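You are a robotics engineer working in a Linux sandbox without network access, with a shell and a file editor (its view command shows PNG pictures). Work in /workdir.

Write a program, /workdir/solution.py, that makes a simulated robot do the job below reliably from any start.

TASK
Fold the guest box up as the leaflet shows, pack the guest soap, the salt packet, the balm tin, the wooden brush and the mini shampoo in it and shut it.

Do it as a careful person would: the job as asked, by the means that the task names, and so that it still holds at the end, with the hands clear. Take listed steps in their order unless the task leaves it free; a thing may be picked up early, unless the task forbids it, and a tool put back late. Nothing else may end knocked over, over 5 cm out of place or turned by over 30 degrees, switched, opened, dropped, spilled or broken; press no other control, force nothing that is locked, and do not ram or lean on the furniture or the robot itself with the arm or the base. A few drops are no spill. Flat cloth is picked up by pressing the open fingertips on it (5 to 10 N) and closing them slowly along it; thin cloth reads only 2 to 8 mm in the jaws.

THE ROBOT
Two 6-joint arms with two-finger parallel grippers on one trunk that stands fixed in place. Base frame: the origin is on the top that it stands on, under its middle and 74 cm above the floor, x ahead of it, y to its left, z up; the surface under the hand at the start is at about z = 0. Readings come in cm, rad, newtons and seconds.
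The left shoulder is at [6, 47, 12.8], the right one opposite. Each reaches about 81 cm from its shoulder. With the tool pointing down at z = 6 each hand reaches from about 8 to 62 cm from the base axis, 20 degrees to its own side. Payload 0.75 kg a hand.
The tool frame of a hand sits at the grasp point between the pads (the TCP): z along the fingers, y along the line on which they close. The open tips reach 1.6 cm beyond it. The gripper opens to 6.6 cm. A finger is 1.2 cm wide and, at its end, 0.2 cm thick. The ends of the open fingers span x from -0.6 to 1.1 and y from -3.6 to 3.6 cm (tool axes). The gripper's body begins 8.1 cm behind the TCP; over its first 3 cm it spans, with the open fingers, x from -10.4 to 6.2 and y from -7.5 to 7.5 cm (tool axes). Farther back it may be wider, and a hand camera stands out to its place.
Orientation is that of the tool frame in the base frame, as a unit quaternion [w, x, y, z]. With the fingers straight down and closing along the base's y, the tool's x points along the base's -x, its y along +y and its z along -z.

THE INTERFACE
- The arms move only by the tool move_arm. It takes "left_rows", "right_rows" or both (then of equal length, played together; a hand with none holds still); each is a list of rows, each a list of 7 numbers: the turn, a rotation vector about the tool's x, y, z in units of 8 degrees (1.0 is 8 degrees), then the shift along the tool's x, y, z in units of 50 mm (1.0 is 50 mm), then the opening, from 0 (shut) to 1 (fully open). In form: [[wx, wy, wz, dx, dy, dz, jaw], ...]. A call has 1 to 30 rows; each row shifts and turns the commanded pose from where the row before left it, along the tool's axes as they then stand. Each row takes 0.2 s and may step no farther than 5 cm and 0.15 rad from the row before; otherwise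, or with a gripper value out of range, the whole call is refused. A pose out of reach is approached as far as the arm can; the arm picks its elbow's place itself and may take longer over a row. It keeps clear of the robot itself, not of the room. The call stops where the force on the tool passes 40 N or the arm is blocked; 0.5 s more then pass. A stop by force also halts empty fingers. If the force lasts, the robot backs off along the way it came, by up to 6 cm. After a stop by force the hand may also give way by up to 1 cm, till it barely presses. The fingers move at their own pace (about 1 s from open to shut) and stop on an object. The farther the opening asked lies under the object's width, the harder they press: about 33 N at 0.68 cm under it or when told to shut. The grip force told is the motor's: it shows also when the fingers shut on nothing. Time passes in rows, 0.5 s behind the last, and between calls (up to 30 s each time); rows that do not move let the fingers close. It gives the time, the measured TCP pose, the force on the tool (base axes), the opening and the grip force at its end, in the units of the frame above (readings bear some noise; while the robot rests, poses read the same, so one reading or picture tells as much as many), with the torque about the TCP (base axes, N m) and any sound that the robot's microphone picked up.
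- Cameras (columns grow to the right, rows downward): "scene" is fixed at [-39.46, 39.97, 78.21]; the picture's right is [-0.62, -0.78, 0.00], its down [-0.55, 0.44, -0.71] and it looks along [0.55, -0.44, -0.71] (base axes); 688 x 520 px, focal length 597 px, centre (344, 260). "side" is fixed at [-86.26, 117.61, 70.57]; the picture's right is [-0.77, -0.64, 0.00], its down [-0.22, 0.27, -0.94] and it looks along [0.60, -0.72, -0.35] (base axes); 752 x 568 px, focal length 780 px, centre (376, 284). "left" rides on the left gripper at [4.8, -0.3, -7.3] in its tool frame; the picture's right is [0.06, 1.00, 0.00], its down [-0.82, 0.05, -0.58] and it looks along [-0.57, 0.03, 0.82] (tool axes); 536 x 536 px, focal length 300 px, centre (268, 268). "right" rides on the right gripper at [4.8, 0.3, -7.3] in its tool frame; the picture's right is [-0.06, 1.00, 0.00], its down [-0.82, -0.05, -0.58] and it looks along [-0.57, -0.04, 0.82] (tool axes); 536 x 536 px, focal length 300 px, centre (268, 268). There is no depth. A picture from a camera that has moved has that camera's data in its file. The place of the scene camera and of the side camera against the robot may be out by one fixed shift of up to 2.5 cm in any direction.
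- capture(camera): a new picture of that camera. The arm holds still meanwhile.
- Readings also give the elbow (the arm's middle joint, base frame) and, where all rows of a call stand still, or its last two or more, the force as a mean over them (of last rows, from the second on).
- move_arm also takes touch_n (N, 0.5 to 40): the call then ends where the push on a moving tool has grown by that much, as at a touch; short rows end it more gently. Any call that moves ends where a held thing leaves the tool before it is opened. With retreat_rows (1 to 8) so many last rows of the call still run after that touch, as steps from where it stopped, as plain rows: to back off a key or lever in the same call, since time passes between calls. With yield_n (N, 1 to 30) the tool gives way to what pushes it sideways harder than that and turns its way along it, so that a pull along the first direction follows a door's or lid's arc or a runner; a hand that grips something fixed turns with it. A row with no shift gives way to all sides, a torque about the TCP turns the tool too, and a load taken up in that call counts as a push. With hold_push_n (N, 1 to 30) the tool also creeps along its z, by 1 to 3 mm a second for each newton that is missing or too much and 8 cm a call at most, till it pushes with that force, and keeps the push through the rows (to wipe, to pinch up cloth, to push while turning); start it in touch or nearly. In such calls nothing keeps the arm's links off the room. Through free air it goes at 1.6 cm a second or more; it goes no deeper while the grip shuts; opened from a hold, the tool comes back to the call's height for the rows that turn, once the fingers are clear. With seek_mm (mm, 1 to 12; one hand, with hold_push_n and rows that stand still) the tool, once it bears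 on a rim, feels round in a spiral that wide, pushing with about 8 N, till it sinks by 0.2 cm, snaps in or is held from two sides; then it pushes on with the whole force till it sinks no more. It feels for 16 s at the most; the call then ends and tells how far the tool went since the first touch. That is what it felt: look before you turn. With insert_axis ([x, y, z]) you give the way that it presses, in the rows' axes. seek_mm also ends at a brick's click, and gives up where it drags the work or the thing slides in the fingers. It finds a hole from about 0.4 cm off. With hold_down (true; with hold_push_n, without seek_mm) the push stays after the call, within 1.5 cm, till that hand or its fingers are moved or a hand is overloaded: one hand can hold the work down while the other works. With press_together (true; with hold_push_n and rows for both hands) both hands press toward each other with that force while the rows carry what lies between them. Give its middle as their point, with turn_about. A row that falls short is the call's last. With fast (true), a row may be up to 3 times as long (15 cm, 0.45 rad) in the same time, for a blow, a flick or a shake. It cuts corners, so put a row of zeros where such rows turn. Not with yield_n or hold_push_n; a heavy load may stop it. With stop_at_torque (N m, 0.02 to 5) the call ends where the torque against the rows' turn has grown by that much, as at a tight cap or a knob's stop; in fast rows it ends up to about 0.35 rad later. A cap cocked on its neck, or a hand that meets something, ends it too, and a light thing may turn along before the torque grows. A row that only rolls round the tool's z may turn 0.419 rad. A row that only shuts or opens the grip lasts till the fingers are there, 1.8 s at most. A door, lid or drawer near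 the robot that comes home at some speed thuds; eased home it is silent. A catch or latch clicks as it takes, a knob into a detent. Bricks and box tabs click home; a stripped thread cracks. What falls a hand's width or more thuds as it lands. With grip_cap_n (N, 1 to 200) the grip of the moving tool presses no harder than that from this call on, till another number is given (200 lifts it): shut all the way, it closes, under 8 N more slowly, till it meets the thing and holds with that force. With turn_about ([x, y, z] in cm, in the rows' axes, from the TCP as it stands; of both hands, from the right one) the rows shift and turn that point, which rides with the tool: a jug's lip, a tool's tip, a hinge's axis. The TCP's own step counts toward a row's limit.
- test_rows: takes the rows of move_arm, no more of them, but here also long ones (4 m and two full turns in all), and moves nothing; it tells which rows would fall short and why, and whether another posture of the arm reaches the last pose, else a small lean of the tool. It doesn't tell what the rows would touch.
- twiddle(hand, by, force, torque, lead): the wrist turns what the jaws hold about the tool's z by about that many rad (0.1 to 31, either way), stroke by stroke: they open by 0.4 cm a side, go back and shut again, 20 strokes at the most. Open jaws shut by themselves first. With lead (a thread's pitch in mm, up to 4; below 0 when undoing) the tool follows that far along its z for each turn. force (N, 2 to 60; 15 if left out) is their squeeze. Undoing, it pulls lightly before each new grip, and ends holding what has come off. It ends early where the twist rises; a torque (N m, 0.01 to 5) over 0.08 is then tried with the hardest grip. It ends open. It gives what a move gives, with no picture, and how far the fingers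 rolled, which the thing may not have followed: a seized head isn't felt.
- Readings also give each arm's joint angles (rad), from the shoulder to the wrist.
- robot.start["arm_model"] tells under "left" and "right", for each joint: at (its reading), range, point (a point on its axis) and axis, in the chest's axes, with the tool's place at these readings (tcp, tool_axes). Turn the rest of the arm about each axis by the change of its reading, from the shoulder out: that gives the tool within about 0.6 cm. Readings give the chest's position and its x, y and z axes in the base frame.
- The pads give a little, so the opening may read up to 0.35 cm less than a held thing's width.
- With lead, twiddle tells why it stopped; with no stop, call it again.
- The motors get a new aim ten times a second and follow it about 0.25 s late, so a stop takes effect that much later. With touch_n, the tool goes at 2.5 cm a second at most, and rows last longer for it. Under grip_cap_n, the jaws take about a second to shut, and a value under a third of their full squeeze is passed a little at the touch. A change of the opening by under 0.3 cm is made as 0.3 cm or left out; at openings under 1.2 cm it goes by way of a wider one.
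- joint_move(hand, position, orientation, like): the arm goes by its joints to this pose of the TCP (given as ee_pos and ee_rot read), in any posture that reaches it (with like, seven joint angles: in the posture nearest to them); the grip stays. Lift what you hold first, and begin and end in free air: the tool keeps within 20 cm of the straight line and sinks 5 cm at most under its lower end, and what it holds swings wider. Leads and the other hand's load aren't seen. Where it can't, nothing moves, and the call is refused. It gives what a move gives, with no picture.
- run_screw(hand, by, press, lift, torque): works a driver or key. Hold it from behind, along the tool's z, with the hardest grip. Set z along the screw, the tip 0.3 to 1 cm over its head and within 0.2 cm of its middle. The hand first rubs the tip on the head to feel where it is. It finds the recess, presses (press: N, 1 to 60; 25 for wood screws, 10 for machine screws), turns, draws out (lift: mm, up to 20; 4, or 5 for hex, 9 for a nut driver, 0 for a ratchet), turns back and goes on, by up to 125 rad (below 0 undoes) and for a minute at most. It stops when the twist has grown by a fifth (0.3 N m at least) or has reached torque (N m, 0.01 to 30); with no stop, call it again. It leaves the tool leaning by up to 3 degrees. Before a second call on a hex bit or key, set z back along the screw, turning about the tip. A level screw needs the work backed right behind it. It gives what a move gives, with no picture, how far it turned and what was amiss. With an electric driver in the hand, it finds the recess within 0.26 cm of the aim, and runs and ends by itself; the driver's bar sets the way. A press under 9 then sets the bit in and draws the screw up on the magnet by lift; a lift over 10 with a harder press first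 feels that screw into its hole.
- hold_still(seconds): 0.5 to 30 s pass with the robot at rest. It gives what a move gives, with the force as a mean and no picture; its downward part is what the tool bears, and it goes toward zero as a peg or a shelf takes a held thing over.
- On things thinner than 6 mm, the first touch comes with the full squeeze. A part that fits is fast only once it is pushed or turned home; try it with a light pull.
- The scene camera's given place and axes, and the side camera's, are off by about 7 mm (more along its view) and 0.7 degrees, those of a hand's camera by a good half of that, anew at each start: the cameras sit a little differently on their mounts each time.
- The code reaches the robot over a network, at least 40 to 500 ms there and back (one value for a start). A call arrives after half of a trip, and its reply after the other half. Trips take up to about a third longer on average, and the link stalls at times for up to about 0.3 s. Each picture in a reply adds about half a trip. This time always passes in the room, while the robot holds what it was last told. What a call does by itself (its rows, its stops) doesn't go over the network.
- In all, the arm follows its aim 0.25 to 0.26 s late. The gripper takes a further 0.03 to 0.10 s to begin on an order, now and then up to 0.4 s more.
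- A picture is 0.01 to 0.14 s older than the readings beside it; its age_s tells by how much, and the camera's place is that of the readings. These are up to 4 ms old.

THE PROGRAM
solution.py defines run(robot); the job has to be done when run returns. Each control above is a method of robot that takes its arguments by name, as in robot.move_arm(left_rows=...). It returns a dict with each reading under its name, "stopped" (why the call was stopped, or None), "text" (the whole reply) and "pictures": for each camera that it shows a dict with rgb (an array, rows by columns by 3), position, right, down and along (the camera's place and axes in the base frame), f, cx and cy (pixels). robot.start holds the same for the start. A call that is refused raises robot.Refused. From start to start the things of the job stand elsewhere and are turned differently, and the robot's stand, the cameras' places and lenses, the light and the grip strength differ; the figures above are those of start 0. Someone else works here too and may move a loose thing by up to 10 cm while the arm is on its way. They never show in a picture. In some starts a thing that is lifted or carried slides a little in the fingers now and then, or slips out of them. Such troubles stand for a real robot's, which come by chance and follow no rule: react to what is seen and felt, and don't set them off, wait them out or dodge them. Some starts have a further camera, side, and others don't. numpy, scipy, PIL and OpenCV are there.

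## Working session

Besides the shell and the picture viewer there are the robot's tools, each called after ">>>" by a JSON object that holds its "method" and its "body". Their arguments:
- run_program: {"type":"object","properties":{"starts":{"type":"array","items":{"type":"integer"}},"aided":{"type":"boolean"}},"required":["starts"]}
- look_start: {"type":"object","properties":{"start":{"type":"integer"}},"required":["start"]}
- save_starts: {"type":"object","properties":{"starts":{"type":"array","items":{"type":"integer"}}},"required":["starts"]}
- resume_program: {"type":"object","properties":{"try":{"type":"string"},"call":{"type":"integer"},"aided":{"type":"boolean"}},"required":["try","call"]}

Start 0 reads:
time: 0.0
left_ee_pos: [33.95, 10.25, 24.39]
left_ee_rot: [-0.004, 0.001, 1.0, 0.005]
left_contact_force: [0.0, -0.2, -0.1]
left_moment: [-0.01, 0.0, 0.0]
left_finger_gap: 6.59
left_grasp_force: 0.0
left_joint angles: [0.92, 0.396, 0.0, 0.969, 0.0, 1.791, 0.918]
left_elbow: [16.31, 33.42, 38.21]
right_ee_pos: [28.55, -21.02, 30.02]
right_ee_rot: [-0.003, 0.0, 1.0, -0.004]
right_contact_force: [-0.1, -0.2, -1.1]
right_moment: [0.01, 0.02, 0.01]
right_finger_gap: 6.59
right_grasp_force: 0.0
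right_joint angles: [0.857, -0.016, 0.0, 1.347, -0.002, 1.82, 0.855]
right_elbow: [9.6, -42.9, 42.89]
chest position: [-0.0, -0.01, 12.82]
chest axes: [[1.0, -0.0004, 0.0], [0.0004, 1.0, 0.0], [0.0, 0.0, 1.0]]
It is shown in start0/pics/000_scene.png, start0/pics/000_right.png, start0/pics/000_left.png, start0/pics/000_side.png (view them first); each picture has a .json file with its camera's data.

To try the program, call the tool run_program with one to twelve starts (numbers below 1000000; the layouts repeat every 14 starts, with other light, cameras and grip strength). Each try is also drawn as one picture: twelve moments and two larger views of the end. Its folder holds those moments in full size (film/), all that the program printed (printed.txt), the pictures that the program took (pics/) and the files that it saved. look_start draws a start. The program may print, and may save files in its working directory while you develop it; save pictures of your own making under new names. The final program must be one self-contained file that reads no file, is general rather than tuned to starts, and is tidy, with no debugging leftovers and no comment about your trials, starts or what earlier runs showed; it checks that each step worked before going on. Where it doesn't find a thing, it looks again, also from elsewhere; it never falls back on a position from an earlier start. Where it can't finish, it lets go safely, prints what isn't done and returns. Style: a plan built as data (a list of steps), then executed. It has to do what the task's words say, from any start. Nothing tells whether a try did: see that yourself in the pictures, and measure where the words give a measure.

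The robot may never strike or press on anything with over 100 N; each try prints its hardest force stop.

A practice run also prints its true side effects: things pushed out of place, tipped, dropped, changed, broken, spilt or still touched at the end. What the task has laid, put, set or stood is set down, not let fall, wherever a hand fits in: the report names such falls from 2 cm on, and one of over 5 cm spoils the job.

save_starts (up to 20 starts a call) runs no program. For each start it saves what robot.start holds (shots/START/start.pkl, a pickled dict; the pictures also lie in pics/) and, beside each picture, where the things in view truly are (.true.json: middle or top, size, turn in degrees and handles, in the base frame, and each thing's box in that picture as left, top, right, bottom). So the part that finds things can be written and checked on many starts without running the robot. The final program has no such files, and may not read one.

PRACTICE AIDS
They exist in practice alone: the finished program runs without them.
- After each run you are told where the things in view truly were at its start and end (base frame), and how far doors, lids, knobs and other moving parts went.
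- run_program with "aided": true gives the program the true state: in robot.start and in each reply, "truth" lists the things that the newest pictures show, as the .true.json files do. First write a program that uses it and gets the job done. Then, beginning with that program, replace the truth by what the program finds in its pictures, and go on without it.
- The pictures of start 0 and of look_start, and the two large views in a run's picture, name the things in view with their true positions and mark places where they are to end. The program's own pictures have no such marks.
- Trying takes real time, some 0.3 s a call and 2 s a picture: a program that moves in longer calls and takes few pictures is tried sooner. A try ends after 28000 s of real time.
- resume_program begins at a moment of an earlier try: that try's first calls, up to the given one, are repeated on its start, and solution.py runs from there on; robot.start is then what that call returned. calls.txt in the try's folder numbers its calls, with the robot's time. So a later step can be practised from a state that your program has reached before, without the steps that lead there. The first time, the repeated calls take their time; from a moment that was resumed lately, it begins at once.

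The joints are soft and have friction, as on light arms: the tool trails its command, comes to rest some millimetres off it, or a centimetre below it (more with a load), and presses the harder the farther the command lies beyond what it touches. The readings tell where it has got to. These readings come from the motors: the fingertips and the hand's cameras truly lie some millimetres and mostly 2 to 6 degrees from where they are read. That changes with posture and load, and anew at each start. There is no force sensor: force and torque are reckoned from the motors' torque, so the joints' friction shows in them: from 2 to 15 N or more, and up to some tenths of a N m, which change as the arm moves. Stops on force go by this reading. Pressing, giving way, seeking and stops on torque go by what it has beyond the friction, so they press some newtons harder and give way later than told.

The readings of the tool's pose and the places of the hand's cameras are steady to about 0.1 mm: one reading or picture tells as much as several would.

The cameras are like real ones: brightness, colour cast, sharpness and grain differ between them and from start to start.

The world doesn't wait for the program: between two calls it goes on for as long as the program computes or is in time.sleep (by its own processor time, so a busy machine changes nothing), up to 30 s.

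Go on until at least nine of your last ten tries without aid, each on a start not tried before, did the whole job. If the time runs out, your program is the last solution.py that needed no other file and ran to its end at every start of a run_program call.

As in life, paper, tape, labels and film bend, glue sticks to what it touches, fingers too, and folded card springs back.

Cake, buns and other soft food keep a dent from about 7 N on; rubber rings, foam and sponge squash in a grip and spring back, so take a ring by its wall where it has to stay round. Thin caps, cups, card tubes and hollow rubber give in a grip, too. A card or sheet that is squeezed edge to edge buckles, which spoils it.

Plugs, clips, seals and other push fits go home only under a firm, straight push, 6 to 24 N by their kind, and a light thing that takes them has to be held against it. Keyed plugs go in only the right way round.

```bash
cd /workdir; ls -laR . | head -50; cat start0/pics/*.json; nproc; free -g; python3 -c "import sys; print(sys.version)"; pip list 2>/dev/null
```

```text
.:
total 16
drwxr-xr-x  4 agent agent 4096 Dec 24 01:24 .
drwxr-xr-x 22 root  root  4096 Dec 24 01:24 ..
drwxr-xr-x  2 agent agent 4096 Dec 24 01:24 pics
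drwxr-xr-x  3 agent agent 4096 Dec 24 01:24 start0

./pics:
total 8
drwxr-xr-x 2 agent agent 4096 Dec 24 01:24 .
drwxr-xr-x 4 agent agent 4096 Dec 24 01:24 ..

./start0:
total 12
drwxr-xr-x 3 agent agent 4096 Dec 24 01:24 .
drwxr-xr-x 4 agent agent 4096 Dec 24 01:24 ..
drwxr-xr-x 2 agent agent 4096 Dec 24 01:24 pics

./start0/pics:
total 2036
drwxr-xr-x 2 agent agent   4096 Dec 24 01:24 .
drwxr-xr-x 3 agent agent   4096 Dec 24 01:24 ..
-rw-r--r-- 1 agent agent    192 Jan  1  1970 000_left.json
-rw-r--r-- 1 agent agent 355622 Jan  1  1970 000_left.png
-rw-r--r-- 1 agent agent    197 Jan  1  1970 000_right.json
-rw-r--r-- 1 agent agent 370920 Jan  1  1970 000_right.png
-rw-r--r-- 1 agent agent    196 Jan  1  1970 000_scene.json
-rw-r--r-- 1 agent agent 613461 Jan  1  1970 000_scene.png
-rw-r--r-- 1 agent agent    198 Jan  1  1970 000_side.json
-rw-r--r-- 1 agent agent 715685 Jan  1  1970 000_side.png
{"position": [29.21, 9.8, 31.81], "right": [-0.0575, 0.9982, 0.0112], "down": [0.8211, 0.0409, 0.5693], "along": [0.5678, 0.042, -0.8221], "f": 300.0, "cx": 268.0, "cy": 268.0, "age_s": 0.027}{"position": [23.82, -20.67, 37.38], "right": [0.0606, 0.9982, -0.0093], "down": [0.8196, -0.0444, 0.5713], "along": [0.5698, -0.0423, -0.8207], "f": 300.0, "cx": 268.0, "cy": 268.0, "age_s": 0.03}{"position": [-39.46, 39.97, 78.21], "right": [-0.6227, -0.7824, 0.0], "down": [-0.552, 0.4394, -0.7087], "along": [0.5545, -0.4413, -0.7055], "f": 596.9, "cx": 344.0, "cy": 260.0, "age_s": 0.016}{"position": [-86.26, 117.61, 70.57], "right": [-0.7687, -0.6396, 0.0], "down": [-0.2248, 0.2702, -0.9362], "along": [0.5988, -0.7196, -0.3515], "f": 780.3, "cx": 376.0, "cy": 284.0, "age_s": 0.032}2
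               total        used        free      shared  buff/cache   available
Mem:               3           0           3           0           0           3
Swap:              0           0           0
3.13.15 (main, Aug  5 2026, 12:25:43) [GCC 15.3.0]
```

View /workdir/start0/pics/000_scene.png

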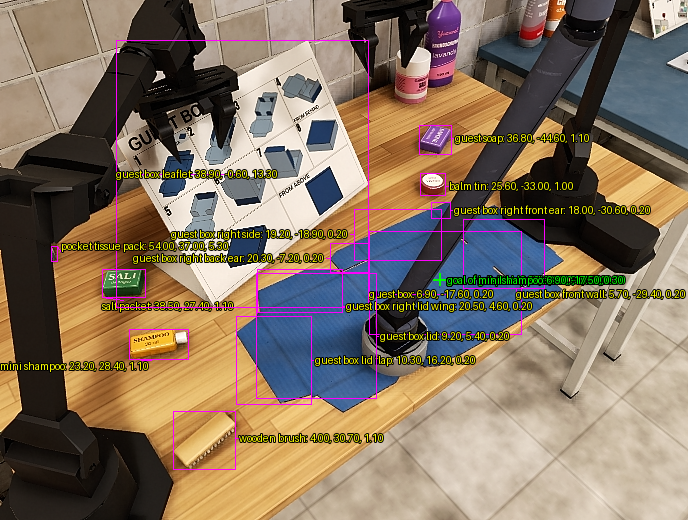

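View /workdir/start0/pics/000_right.png

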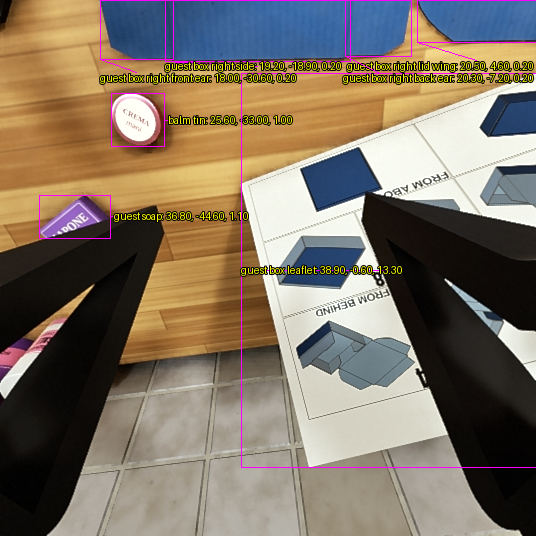

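View /workdir/start0/pics/000_left.png

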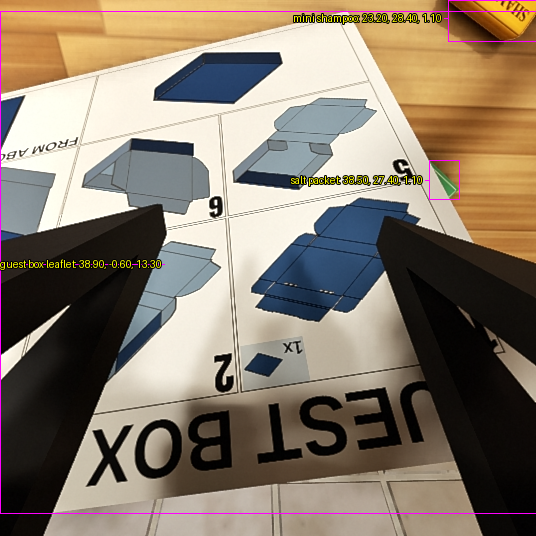

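View /workdir/start0/pics/000_side.png

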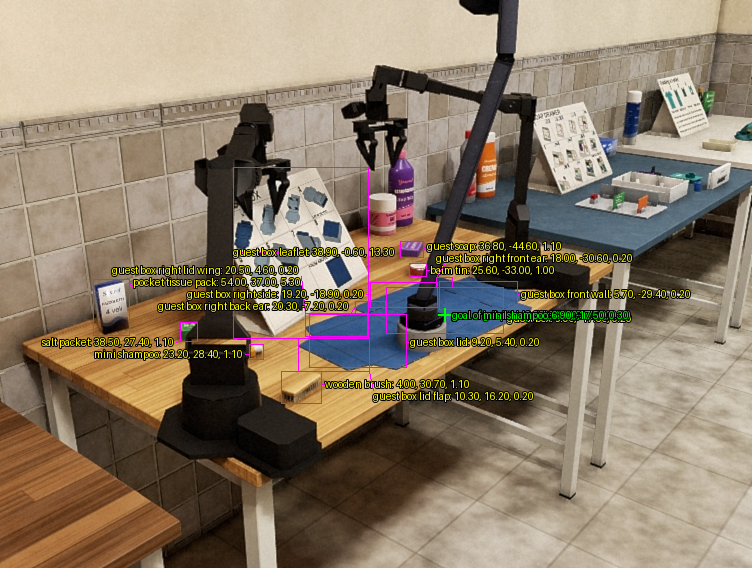

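>>> {"method": "save_starts", "body": {"starts": [0,1,2,3,4,5,6,7,8,9,10,11,12,13]}}

```text
shots/0: start.pkl, pics/000_scene.true.json, pics/000_right.true.json, pics/000_left.true.json, pics/000_side.true.json
shots/1: start.pkl, pics/000_scene.true.json, pics/000_right.true.json, pics/000_left.true.json, pics/000_side.true.json
shots/2: start.pkl, pics/000_scene.true.json, pics/000_right.true.json, pics/000_left.true.json, pics/000_side.true.json
shots/3: start.pkl, pics/000_scene.true.json, pics/000_right.true.json, pics/000_left.true.json, pics/000_side.true.json
shots/4: start.pkl, pics/000_scene.true.json, pics/000_right.true.json, pics/000_left.true.json, pics/000_side.true.json
shots/5: start.pkl, pics/000_scene.true.json, pics/000_right.true.json, pics/000_left.true.json, pics/000_side.true.json
shots/6: start.pkl, pics/000_scene.true.json, pics/000_right.true.json, pics/000_left.true.json, pics/000_side.true.json
shots/7: start.pkl, pics/000_scene.true.json, pics/000_right.true.json, pics/000_left.true.json, pics/000_side.true.json
shots/8: start.pkl, pics/000_scene.true.json, pics/000_right.true.json, pics/000_left.true.json, pics/000_side.true.json
shots/9: start.pkl, pics/000_scene.true.json, pics/000_right.true.json, pics/000_left.true.json, pics/000_side.true.json
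shots/10: start.pkl, pics/000_scene.true.json, pics/000_right.true.json, pics/000_left.true.json, pics/000_side.true.json
shots/11: start.pkl, pics/000_scene.true.json, pics/000_right.true.json, pics/000_left.true.json, pics/000_side.true.json
shots/12: start.pkl, pics/000_scene.true.json, pics/000_right.true.json, pics/000_left.true.json, pics/000_side.true.json
shots/13: start.pkl, pics/000_scene.true.json, pics/000_right.true.json, pics/000_left.true.json, pics/000_side.true.json
```

```bash
cd /workdir; ls shots/0/pics; cat shots/0/pics/000_scene.true.json; echo; python3 -c "
import pickle
d=pickle.load(open('shots/0/start.pkl','rb'))
for k,v in d.items():
    if k=='pictures':
        for c,p in v.items(): print(c,{kk:(vv.shape if kk=='rgb' else vv) for kk,vv in p.items()})
    else: print(k,repr(v))
"; python3 -c "import numpy, scipy, cv2, PIL; print(numpy.__version__, scipy.__version__, cv2.__version__, PIL.__version__)"; python3 -c "import matplotlib"; python3 -c "import mujoco"; python3 -c "import torch"; which gcc g++ cc
```

```text
000_left.json
000_left.png
000_left.true.json
000_right.json
000_right.png
000_right.true.json
000_scene.json
000_scene.png
000_scene.true.json
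000_side.json
000_side.png
000_side.true.json
{"time_s": 0.0, "things": [{"name": "guest box", "centre": [6.9, -17.6, 0.2], "size": [19.3, 18.3, 0.3], "yaw": -6.0, "tilt": 0, "foot_top_z": [0.0, 0.3], "box": [369, 231, 521, 334]}, {"name": "guest soap", "centre": [36.8, -44.6, 1.1], "size": [7.5, 5.0, 2.2], "yaw": 117.0, "tilt": 0, "foot_top_z": [0.0, 2.2], "box": [419, 125, 451, 154]}, {"name": "guest box inside", "top": [6.9, -17.5, 0.3], "size": [16.6, 14.6], "yaw": -6.0}, {"name": "salt packet", "centre": [38.5, 27.4, 1.1], "size": [6.0, 4.2, 2.2], "yaw": -124.0, "tilt": 0, "foot_top_z": [0.0, 2.2], "box": [102, 269, 145, 297]}, {"name": "balm tin", "centre": [25.6, -33.0, 1.0], "size": [5.0, 5.0, 2.0], "yaw": 54.0, "tilt": 0, "foot_top_z": [0.0, 2.0], "box": [420, 173, 445, 195]}, {"name": "wooden brush", "centre": [4.0, 30.7, 1.1], "size": [8.2, 3.0, 2.2], "yaw": 99.0, "tilt": 0, "foot_top_z": [0.0, 2.2], "box": [173, 411, 235, 469]}, {"name": "mini shampoo", "centre": [23.2, 28.4, 1.1], "size": [8.6, 3.4, 2.1], "yaw": -113.0, "tilt": 0, "foot_top_z": [0.0, 2.1], "box": [129, 329, 188, 359]}, {"name": "guest box leaflet", "centre": [38.9, -0.6, 13.3], "size": [42.0, 19.3, 26.5], "yaw": -77.0, "tilt": 0, "foot_top_z": [0.0, 26.5], "box": [116, 40, 368, 307]}, {"name": "guest box right lid wing", "centre": [20.5, 4.6, 0.2], "handles": [[22.2, 5.7, 0.2]], "moves": "turns", "axis": [-0.1, -0.99, 0.0], "pivot": [18.4, 4.5, 0.2], "now": 0.0, "shut_open": [90.0, 0.0], "box": [257, 269, 342, 312]}, {"name": "guest box right side", "centre": [19.2, -18.9, 0.2], "moves": "turns", "axis": [-0.1, -0.99, 0.0], "pivot": [16.5, -18.6, 0.2], "now": 0.0, "shut_open": [90.0, 0.0], "box": [354, 209, 441, 260]}, {"name": "guest box right front ear", "centre": [18.0, -30.6, 0.2], "handles":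 [[17.3, -32.8, 0.2]], "moves": "turns", "axis": [-0.99, 0.1, 0.0], "pivot": [18.3, -27.6, 0.2], "now": -0.0, "shut_open": [90.0, 0.0], "box": [431, 202, 450, 218]}, {"name": "guest box right back ear", "centre": [20.3, -7.2, 0.2], "handles": [[20.1, -4.9, 0.2]], "moves": "turns", "axis": [0.99, -0.1, 0.0], "pivot": [20.1, -10.1, 0.2], "now": 0.0, "shut_open": [90.0, 0.0], "box": [330, 243, 369, 272]}, {"name": "guest box lid flap", "centre": [10.3, 16.2, 0.2], "handles": [[10.5, 17.7, 0.2]], "moves": "turns", "axis": [0.99, -0.1, 0.0], "pivot": [10.1, 14.0, 0.2], "now": 0.0, "shut_open": [90.0, 0.0], "box": [236, 316, 311, 404]}, {"name": "guest box lid", "centre": [9.2, 5.4, 0.2], "moves": "turns", "axis": [0.99, -0.1, 0.0], "pivot": [8.4, -3.2, 0.2], "now": 0.0, "shut_open": [90.0, 0.0], "box": [256, 273, 376, 398]}, {"name": "pocket tissue pack", "centre": [54.0, 37.0, 5.3], "size": [5.5, 2.6, 10.5], "yaw": -98.0, "tilt": 0, "foot_top_z": [0.0, 10.5], "box": [51, 246, 57, 261]}, {"name": "guest box front wall", "centre": [5.7, -29.4, 0.2], "moves": "turns", "axis": [-0.99, 0.1, 0.0], "pivot": [6.0, -26.7, 0.2], "now": -0.0, "shut_open": [90.0, 0.0], "box": [463, 219, 544, 288]}]}
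stopped None
text 'time: 0.0\nleft_ee_pos: [33.95, 10.25, 24.39]\nleft_ee_rot: [-0.004, 0.001, 1.0, 0.005]\nleft_contact_force: [0.0, -0.2, -0.1]\nleft_moment: [-0.01, 0.0, 0.0]\nleft_finger_gap: 6.59\nleft_grasp_force: 0.0\nleft_joint angles: [0.92, 0.396, 0.0, 0.969, 0.0, 1.791, 0.918]\nleft_elbow: [16.31, 33.42, 38.21]\nright_ee_pos: [28.55, -21.02, 30.02]\nright_ee_rot: [-0.003, 0.0, 1.0, -0.004]\nright_contact_force: [-0.1, -0.2, -1.1]\nright_moment: [0.01, 0.02, 0.01]\nright_finger_gap: 6.59\nright_grasp_force: 0.0\nright_joint angles: [0.857, -0.016, 0.0, 1.347, -0.002, 1.82, 0.855]\nright_elbow: [9.6, -42.9, 42.89]\nchest position: [-0.0, -0.01, 12.82]\nchest axes: [[1.0, -0.0004, 0.0], [0.0004, 1.0, 0.0], [0.0, 0.0, 1.0]]'
time 0.0
left_ee_pos [33.95, 10.25, 24.39]
left_ee_rot [-0.004, 0.001, 1.0, 0.005]
left_contact_force [0.0, -0.2, -0.1]
left_moment [-0.01, 0.0, 0.0]
left_finger_gap 6.59
left_grasp_force 0.0
left_joint angles [0.92, 0.396, 0.0, 0.969, 0.0, 1.791, 0.918]
left_elbow [16.31, 33.42, 38.21]
right_ee_pos [28.55, -21.02, 30.02]
right_ee_rot [-0.003, 0.0, 1.0, -0.004]
right_contact_force [-0.1, -0.2, -1.1]
right_moment [0.01, 0.02, 0.01]
right_finger_gap 6.59
right_grasp_force 0.0
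right_joint angles [0.857, -0.016, 0.0, 1.347, -0.002, 1.82, 0.855]
right_elbow [9.6, -42.9, 42.89]
chest position [-0.0, -0.01, 12.82]
chest axes [[1.0, -0.0004, 0.0], [0.0004, 1.0, 0.0], [0.0, 0.0, 1.0]]
scene {'position': array([-39.46,  39.97,  78.21]), 'right': array([-0.6227, -0.7824,  0.    ]), 'down': array([-0.552 ,  0.4394, -0.7087]), 'along': array([ 0.5545, -0.4413, -0.7055]), 'f': 596.9, 'cx': 344.0, 'cy': 260.0, 'age_s': 0.016, 'rgb': (520, 688, 3)}
right {'position': array([ 23.82, -20.67,  37.38]), 'right': array([ 0.0606,  0.9982, -0.0093]), 'down': array([ 0.8196, -0.0444,  0.5713]), 'along': array([ 0.5698, -0.0423, -0.8207]), 'f': 300.0, 'cx': 268.0, 'cy': 268.0, 'age_s': 0.03, 'rgb': (536, 536, 3)}
left {'position': array([29.21,  9.8 , 31.81]), 'right': array([-0.0575,  0.9982,  0.0112]), 'down': array([0.8211, 0.0409, 0.5693]), 'along': array([ 0.5678,  0.042 , -0.8221]), 'f': 300.0, 'cx': 268.0, 'cy': 268.0, 'age_s': 0.027, 'rgb': (536, 536, 3)}
side {'position': array([-86.26, 117.61,  70.57]), 'right': array([-0.7687, -0.6396,  0.    ]), 'down': array([-0.2248,  0.2702, -0.9362]), 'along': array([ 0.5988, -0.7196, -0.3515]), 'f': 780.3, 'cx': 376.0, 'cy': 284.0, 'age_s': 0.032, 'rgb': (568, 752, 3)}
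arm_model {'left': {'at': [0.92049, 0.39532, 0.0, 0.96883, 0.00052, 1.79123, 0.91857], 'range': [[-3.05433, 3.05433], [-1.81514, 1.22173], [0.0, 0.0], [0.03491, 3.10669], [-3.05433, 3.05433], [-1.8326, 2.19911], [-3.05433, 3.05433]], 'point': [[6.0, 47.0, -4.8], [6.0, 47.0, 0.0], [6.0, 47.0, 0.0], [16.32, 33.43, 25.4], [28.18, 17.85, 29.5], [34.1, 10.06, 31.55], [34.01, 10.17, 21.08]], 'axis': [[0.0, 0.0, -1.0], [0.7959, 0.6055, 0.0], [0.0, 0.0, 0.0], [0.7959, 0.6055, 0.0], [-0.5926, 0.7789, -0.2052], [0.7959, 0.6054, -0.0005], [0.0087, -0.0106, 0.9999]], 'slides': [False, False, False, False, False, False, False], 'tcp': [33.93, 10.28, 11.58], 'tool_axes': [[-1.0, 0.0012, 0.0079], [0.0013, 0.9999, 0.0106], [-0.0079, 0.0106, -0.9999]]}, 'right': {'at': [0.85696, -0.01606, 0.0, 1.34792, -0.00175, 1.82108, 0.85521], 'range': [[-3.05433, 3.05433], [-1.81514, 1.22173], [0.0, 0.0], [0.03491, 3.10669], [-3.05433, 3.05433], [-1.8326, 2.19911], [-3.05433, 3.05433]], 'point': [[6.0, -47.0, -4.8], [6.0, -47.0, 0.0], [6.0, -47.0, 0.0], [9.58, -42.87, 30.1], [22.3, -28.18, 34.83], [28.67, -20.84, 37.2], [28.6, -20.94, 26.73]], 'axis': [[0.0, 0.0, 1.0], [-0.7558, 0.6548, 0.0], [0.0, 0.0, 0.0], [-0.7558, 0.6548, 0.0], [0.6362, 0.7343, 0.2368], [-0.7555, 0.6551, -0.0017], [-0.006, -0.0095, -0.9999]], 'slides': [False, False, False, False, False, False, False], 'tcp': [28.55, -21.03, 17.23], 'tool_axes': [[-1.0, -0.0004, 0.0052], [-0.0005, 1.0, -0.0095], [-0.0052, -0.0095, -0.9999]]}}
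2.3.5 1.16.1 4.12.0 12.3.0Traceback (most recent call last):
  File "<string>", line 1, in <module>
    import matplotlib
ModuleNotFoundError: No module named 'matplotlib'
Traceback (most recent call last):
  File "<string>", line 1, in <module>
    import torch
ModuleNotFoundError: No module named 'torch'
which: no gcc in (/usr/local/sbin:/usr/local/bin:/usr/sbin:/usr/bin:/sbin:/bin)
which: no g++ in (/usr/local/sbin:/usr/local/bin:/usr/sbin:/usr/bin:/sbin:/bin)
which: no cc in (/usr/local/sbin:/usr/local/bin:/usr/sbin:/usr/bin:/sbin:/bin)
```

```bash
cd /workdir; mkdir -p tmp; python3 -c "
from PIL import Image
for k,rng in enumerate([range(0,6),range(6,12),range(12,14)]):
    ims=[Image.open(f'shots/{i}/pics/000_scene.png') for i in rng]
    W=Image.new('RGB',(688*3,520*((len(ims)+2)//3)))
    for j,im in enumerate(ims): W.paste(im,(688*(j%3),520*(j//3))); print(im.size)
    W.save(f'tmp/m{k}.png')
"
```

```text
(688, 520)
(688, 520)
(688, 520)
(688, 520)
(688, 520)
(688, 520)
(688, 520)
(688, 520)
(688, 520)
(688, 520)
(688, 520)
(688, 520)
(688, 520)
(688, 520)
```

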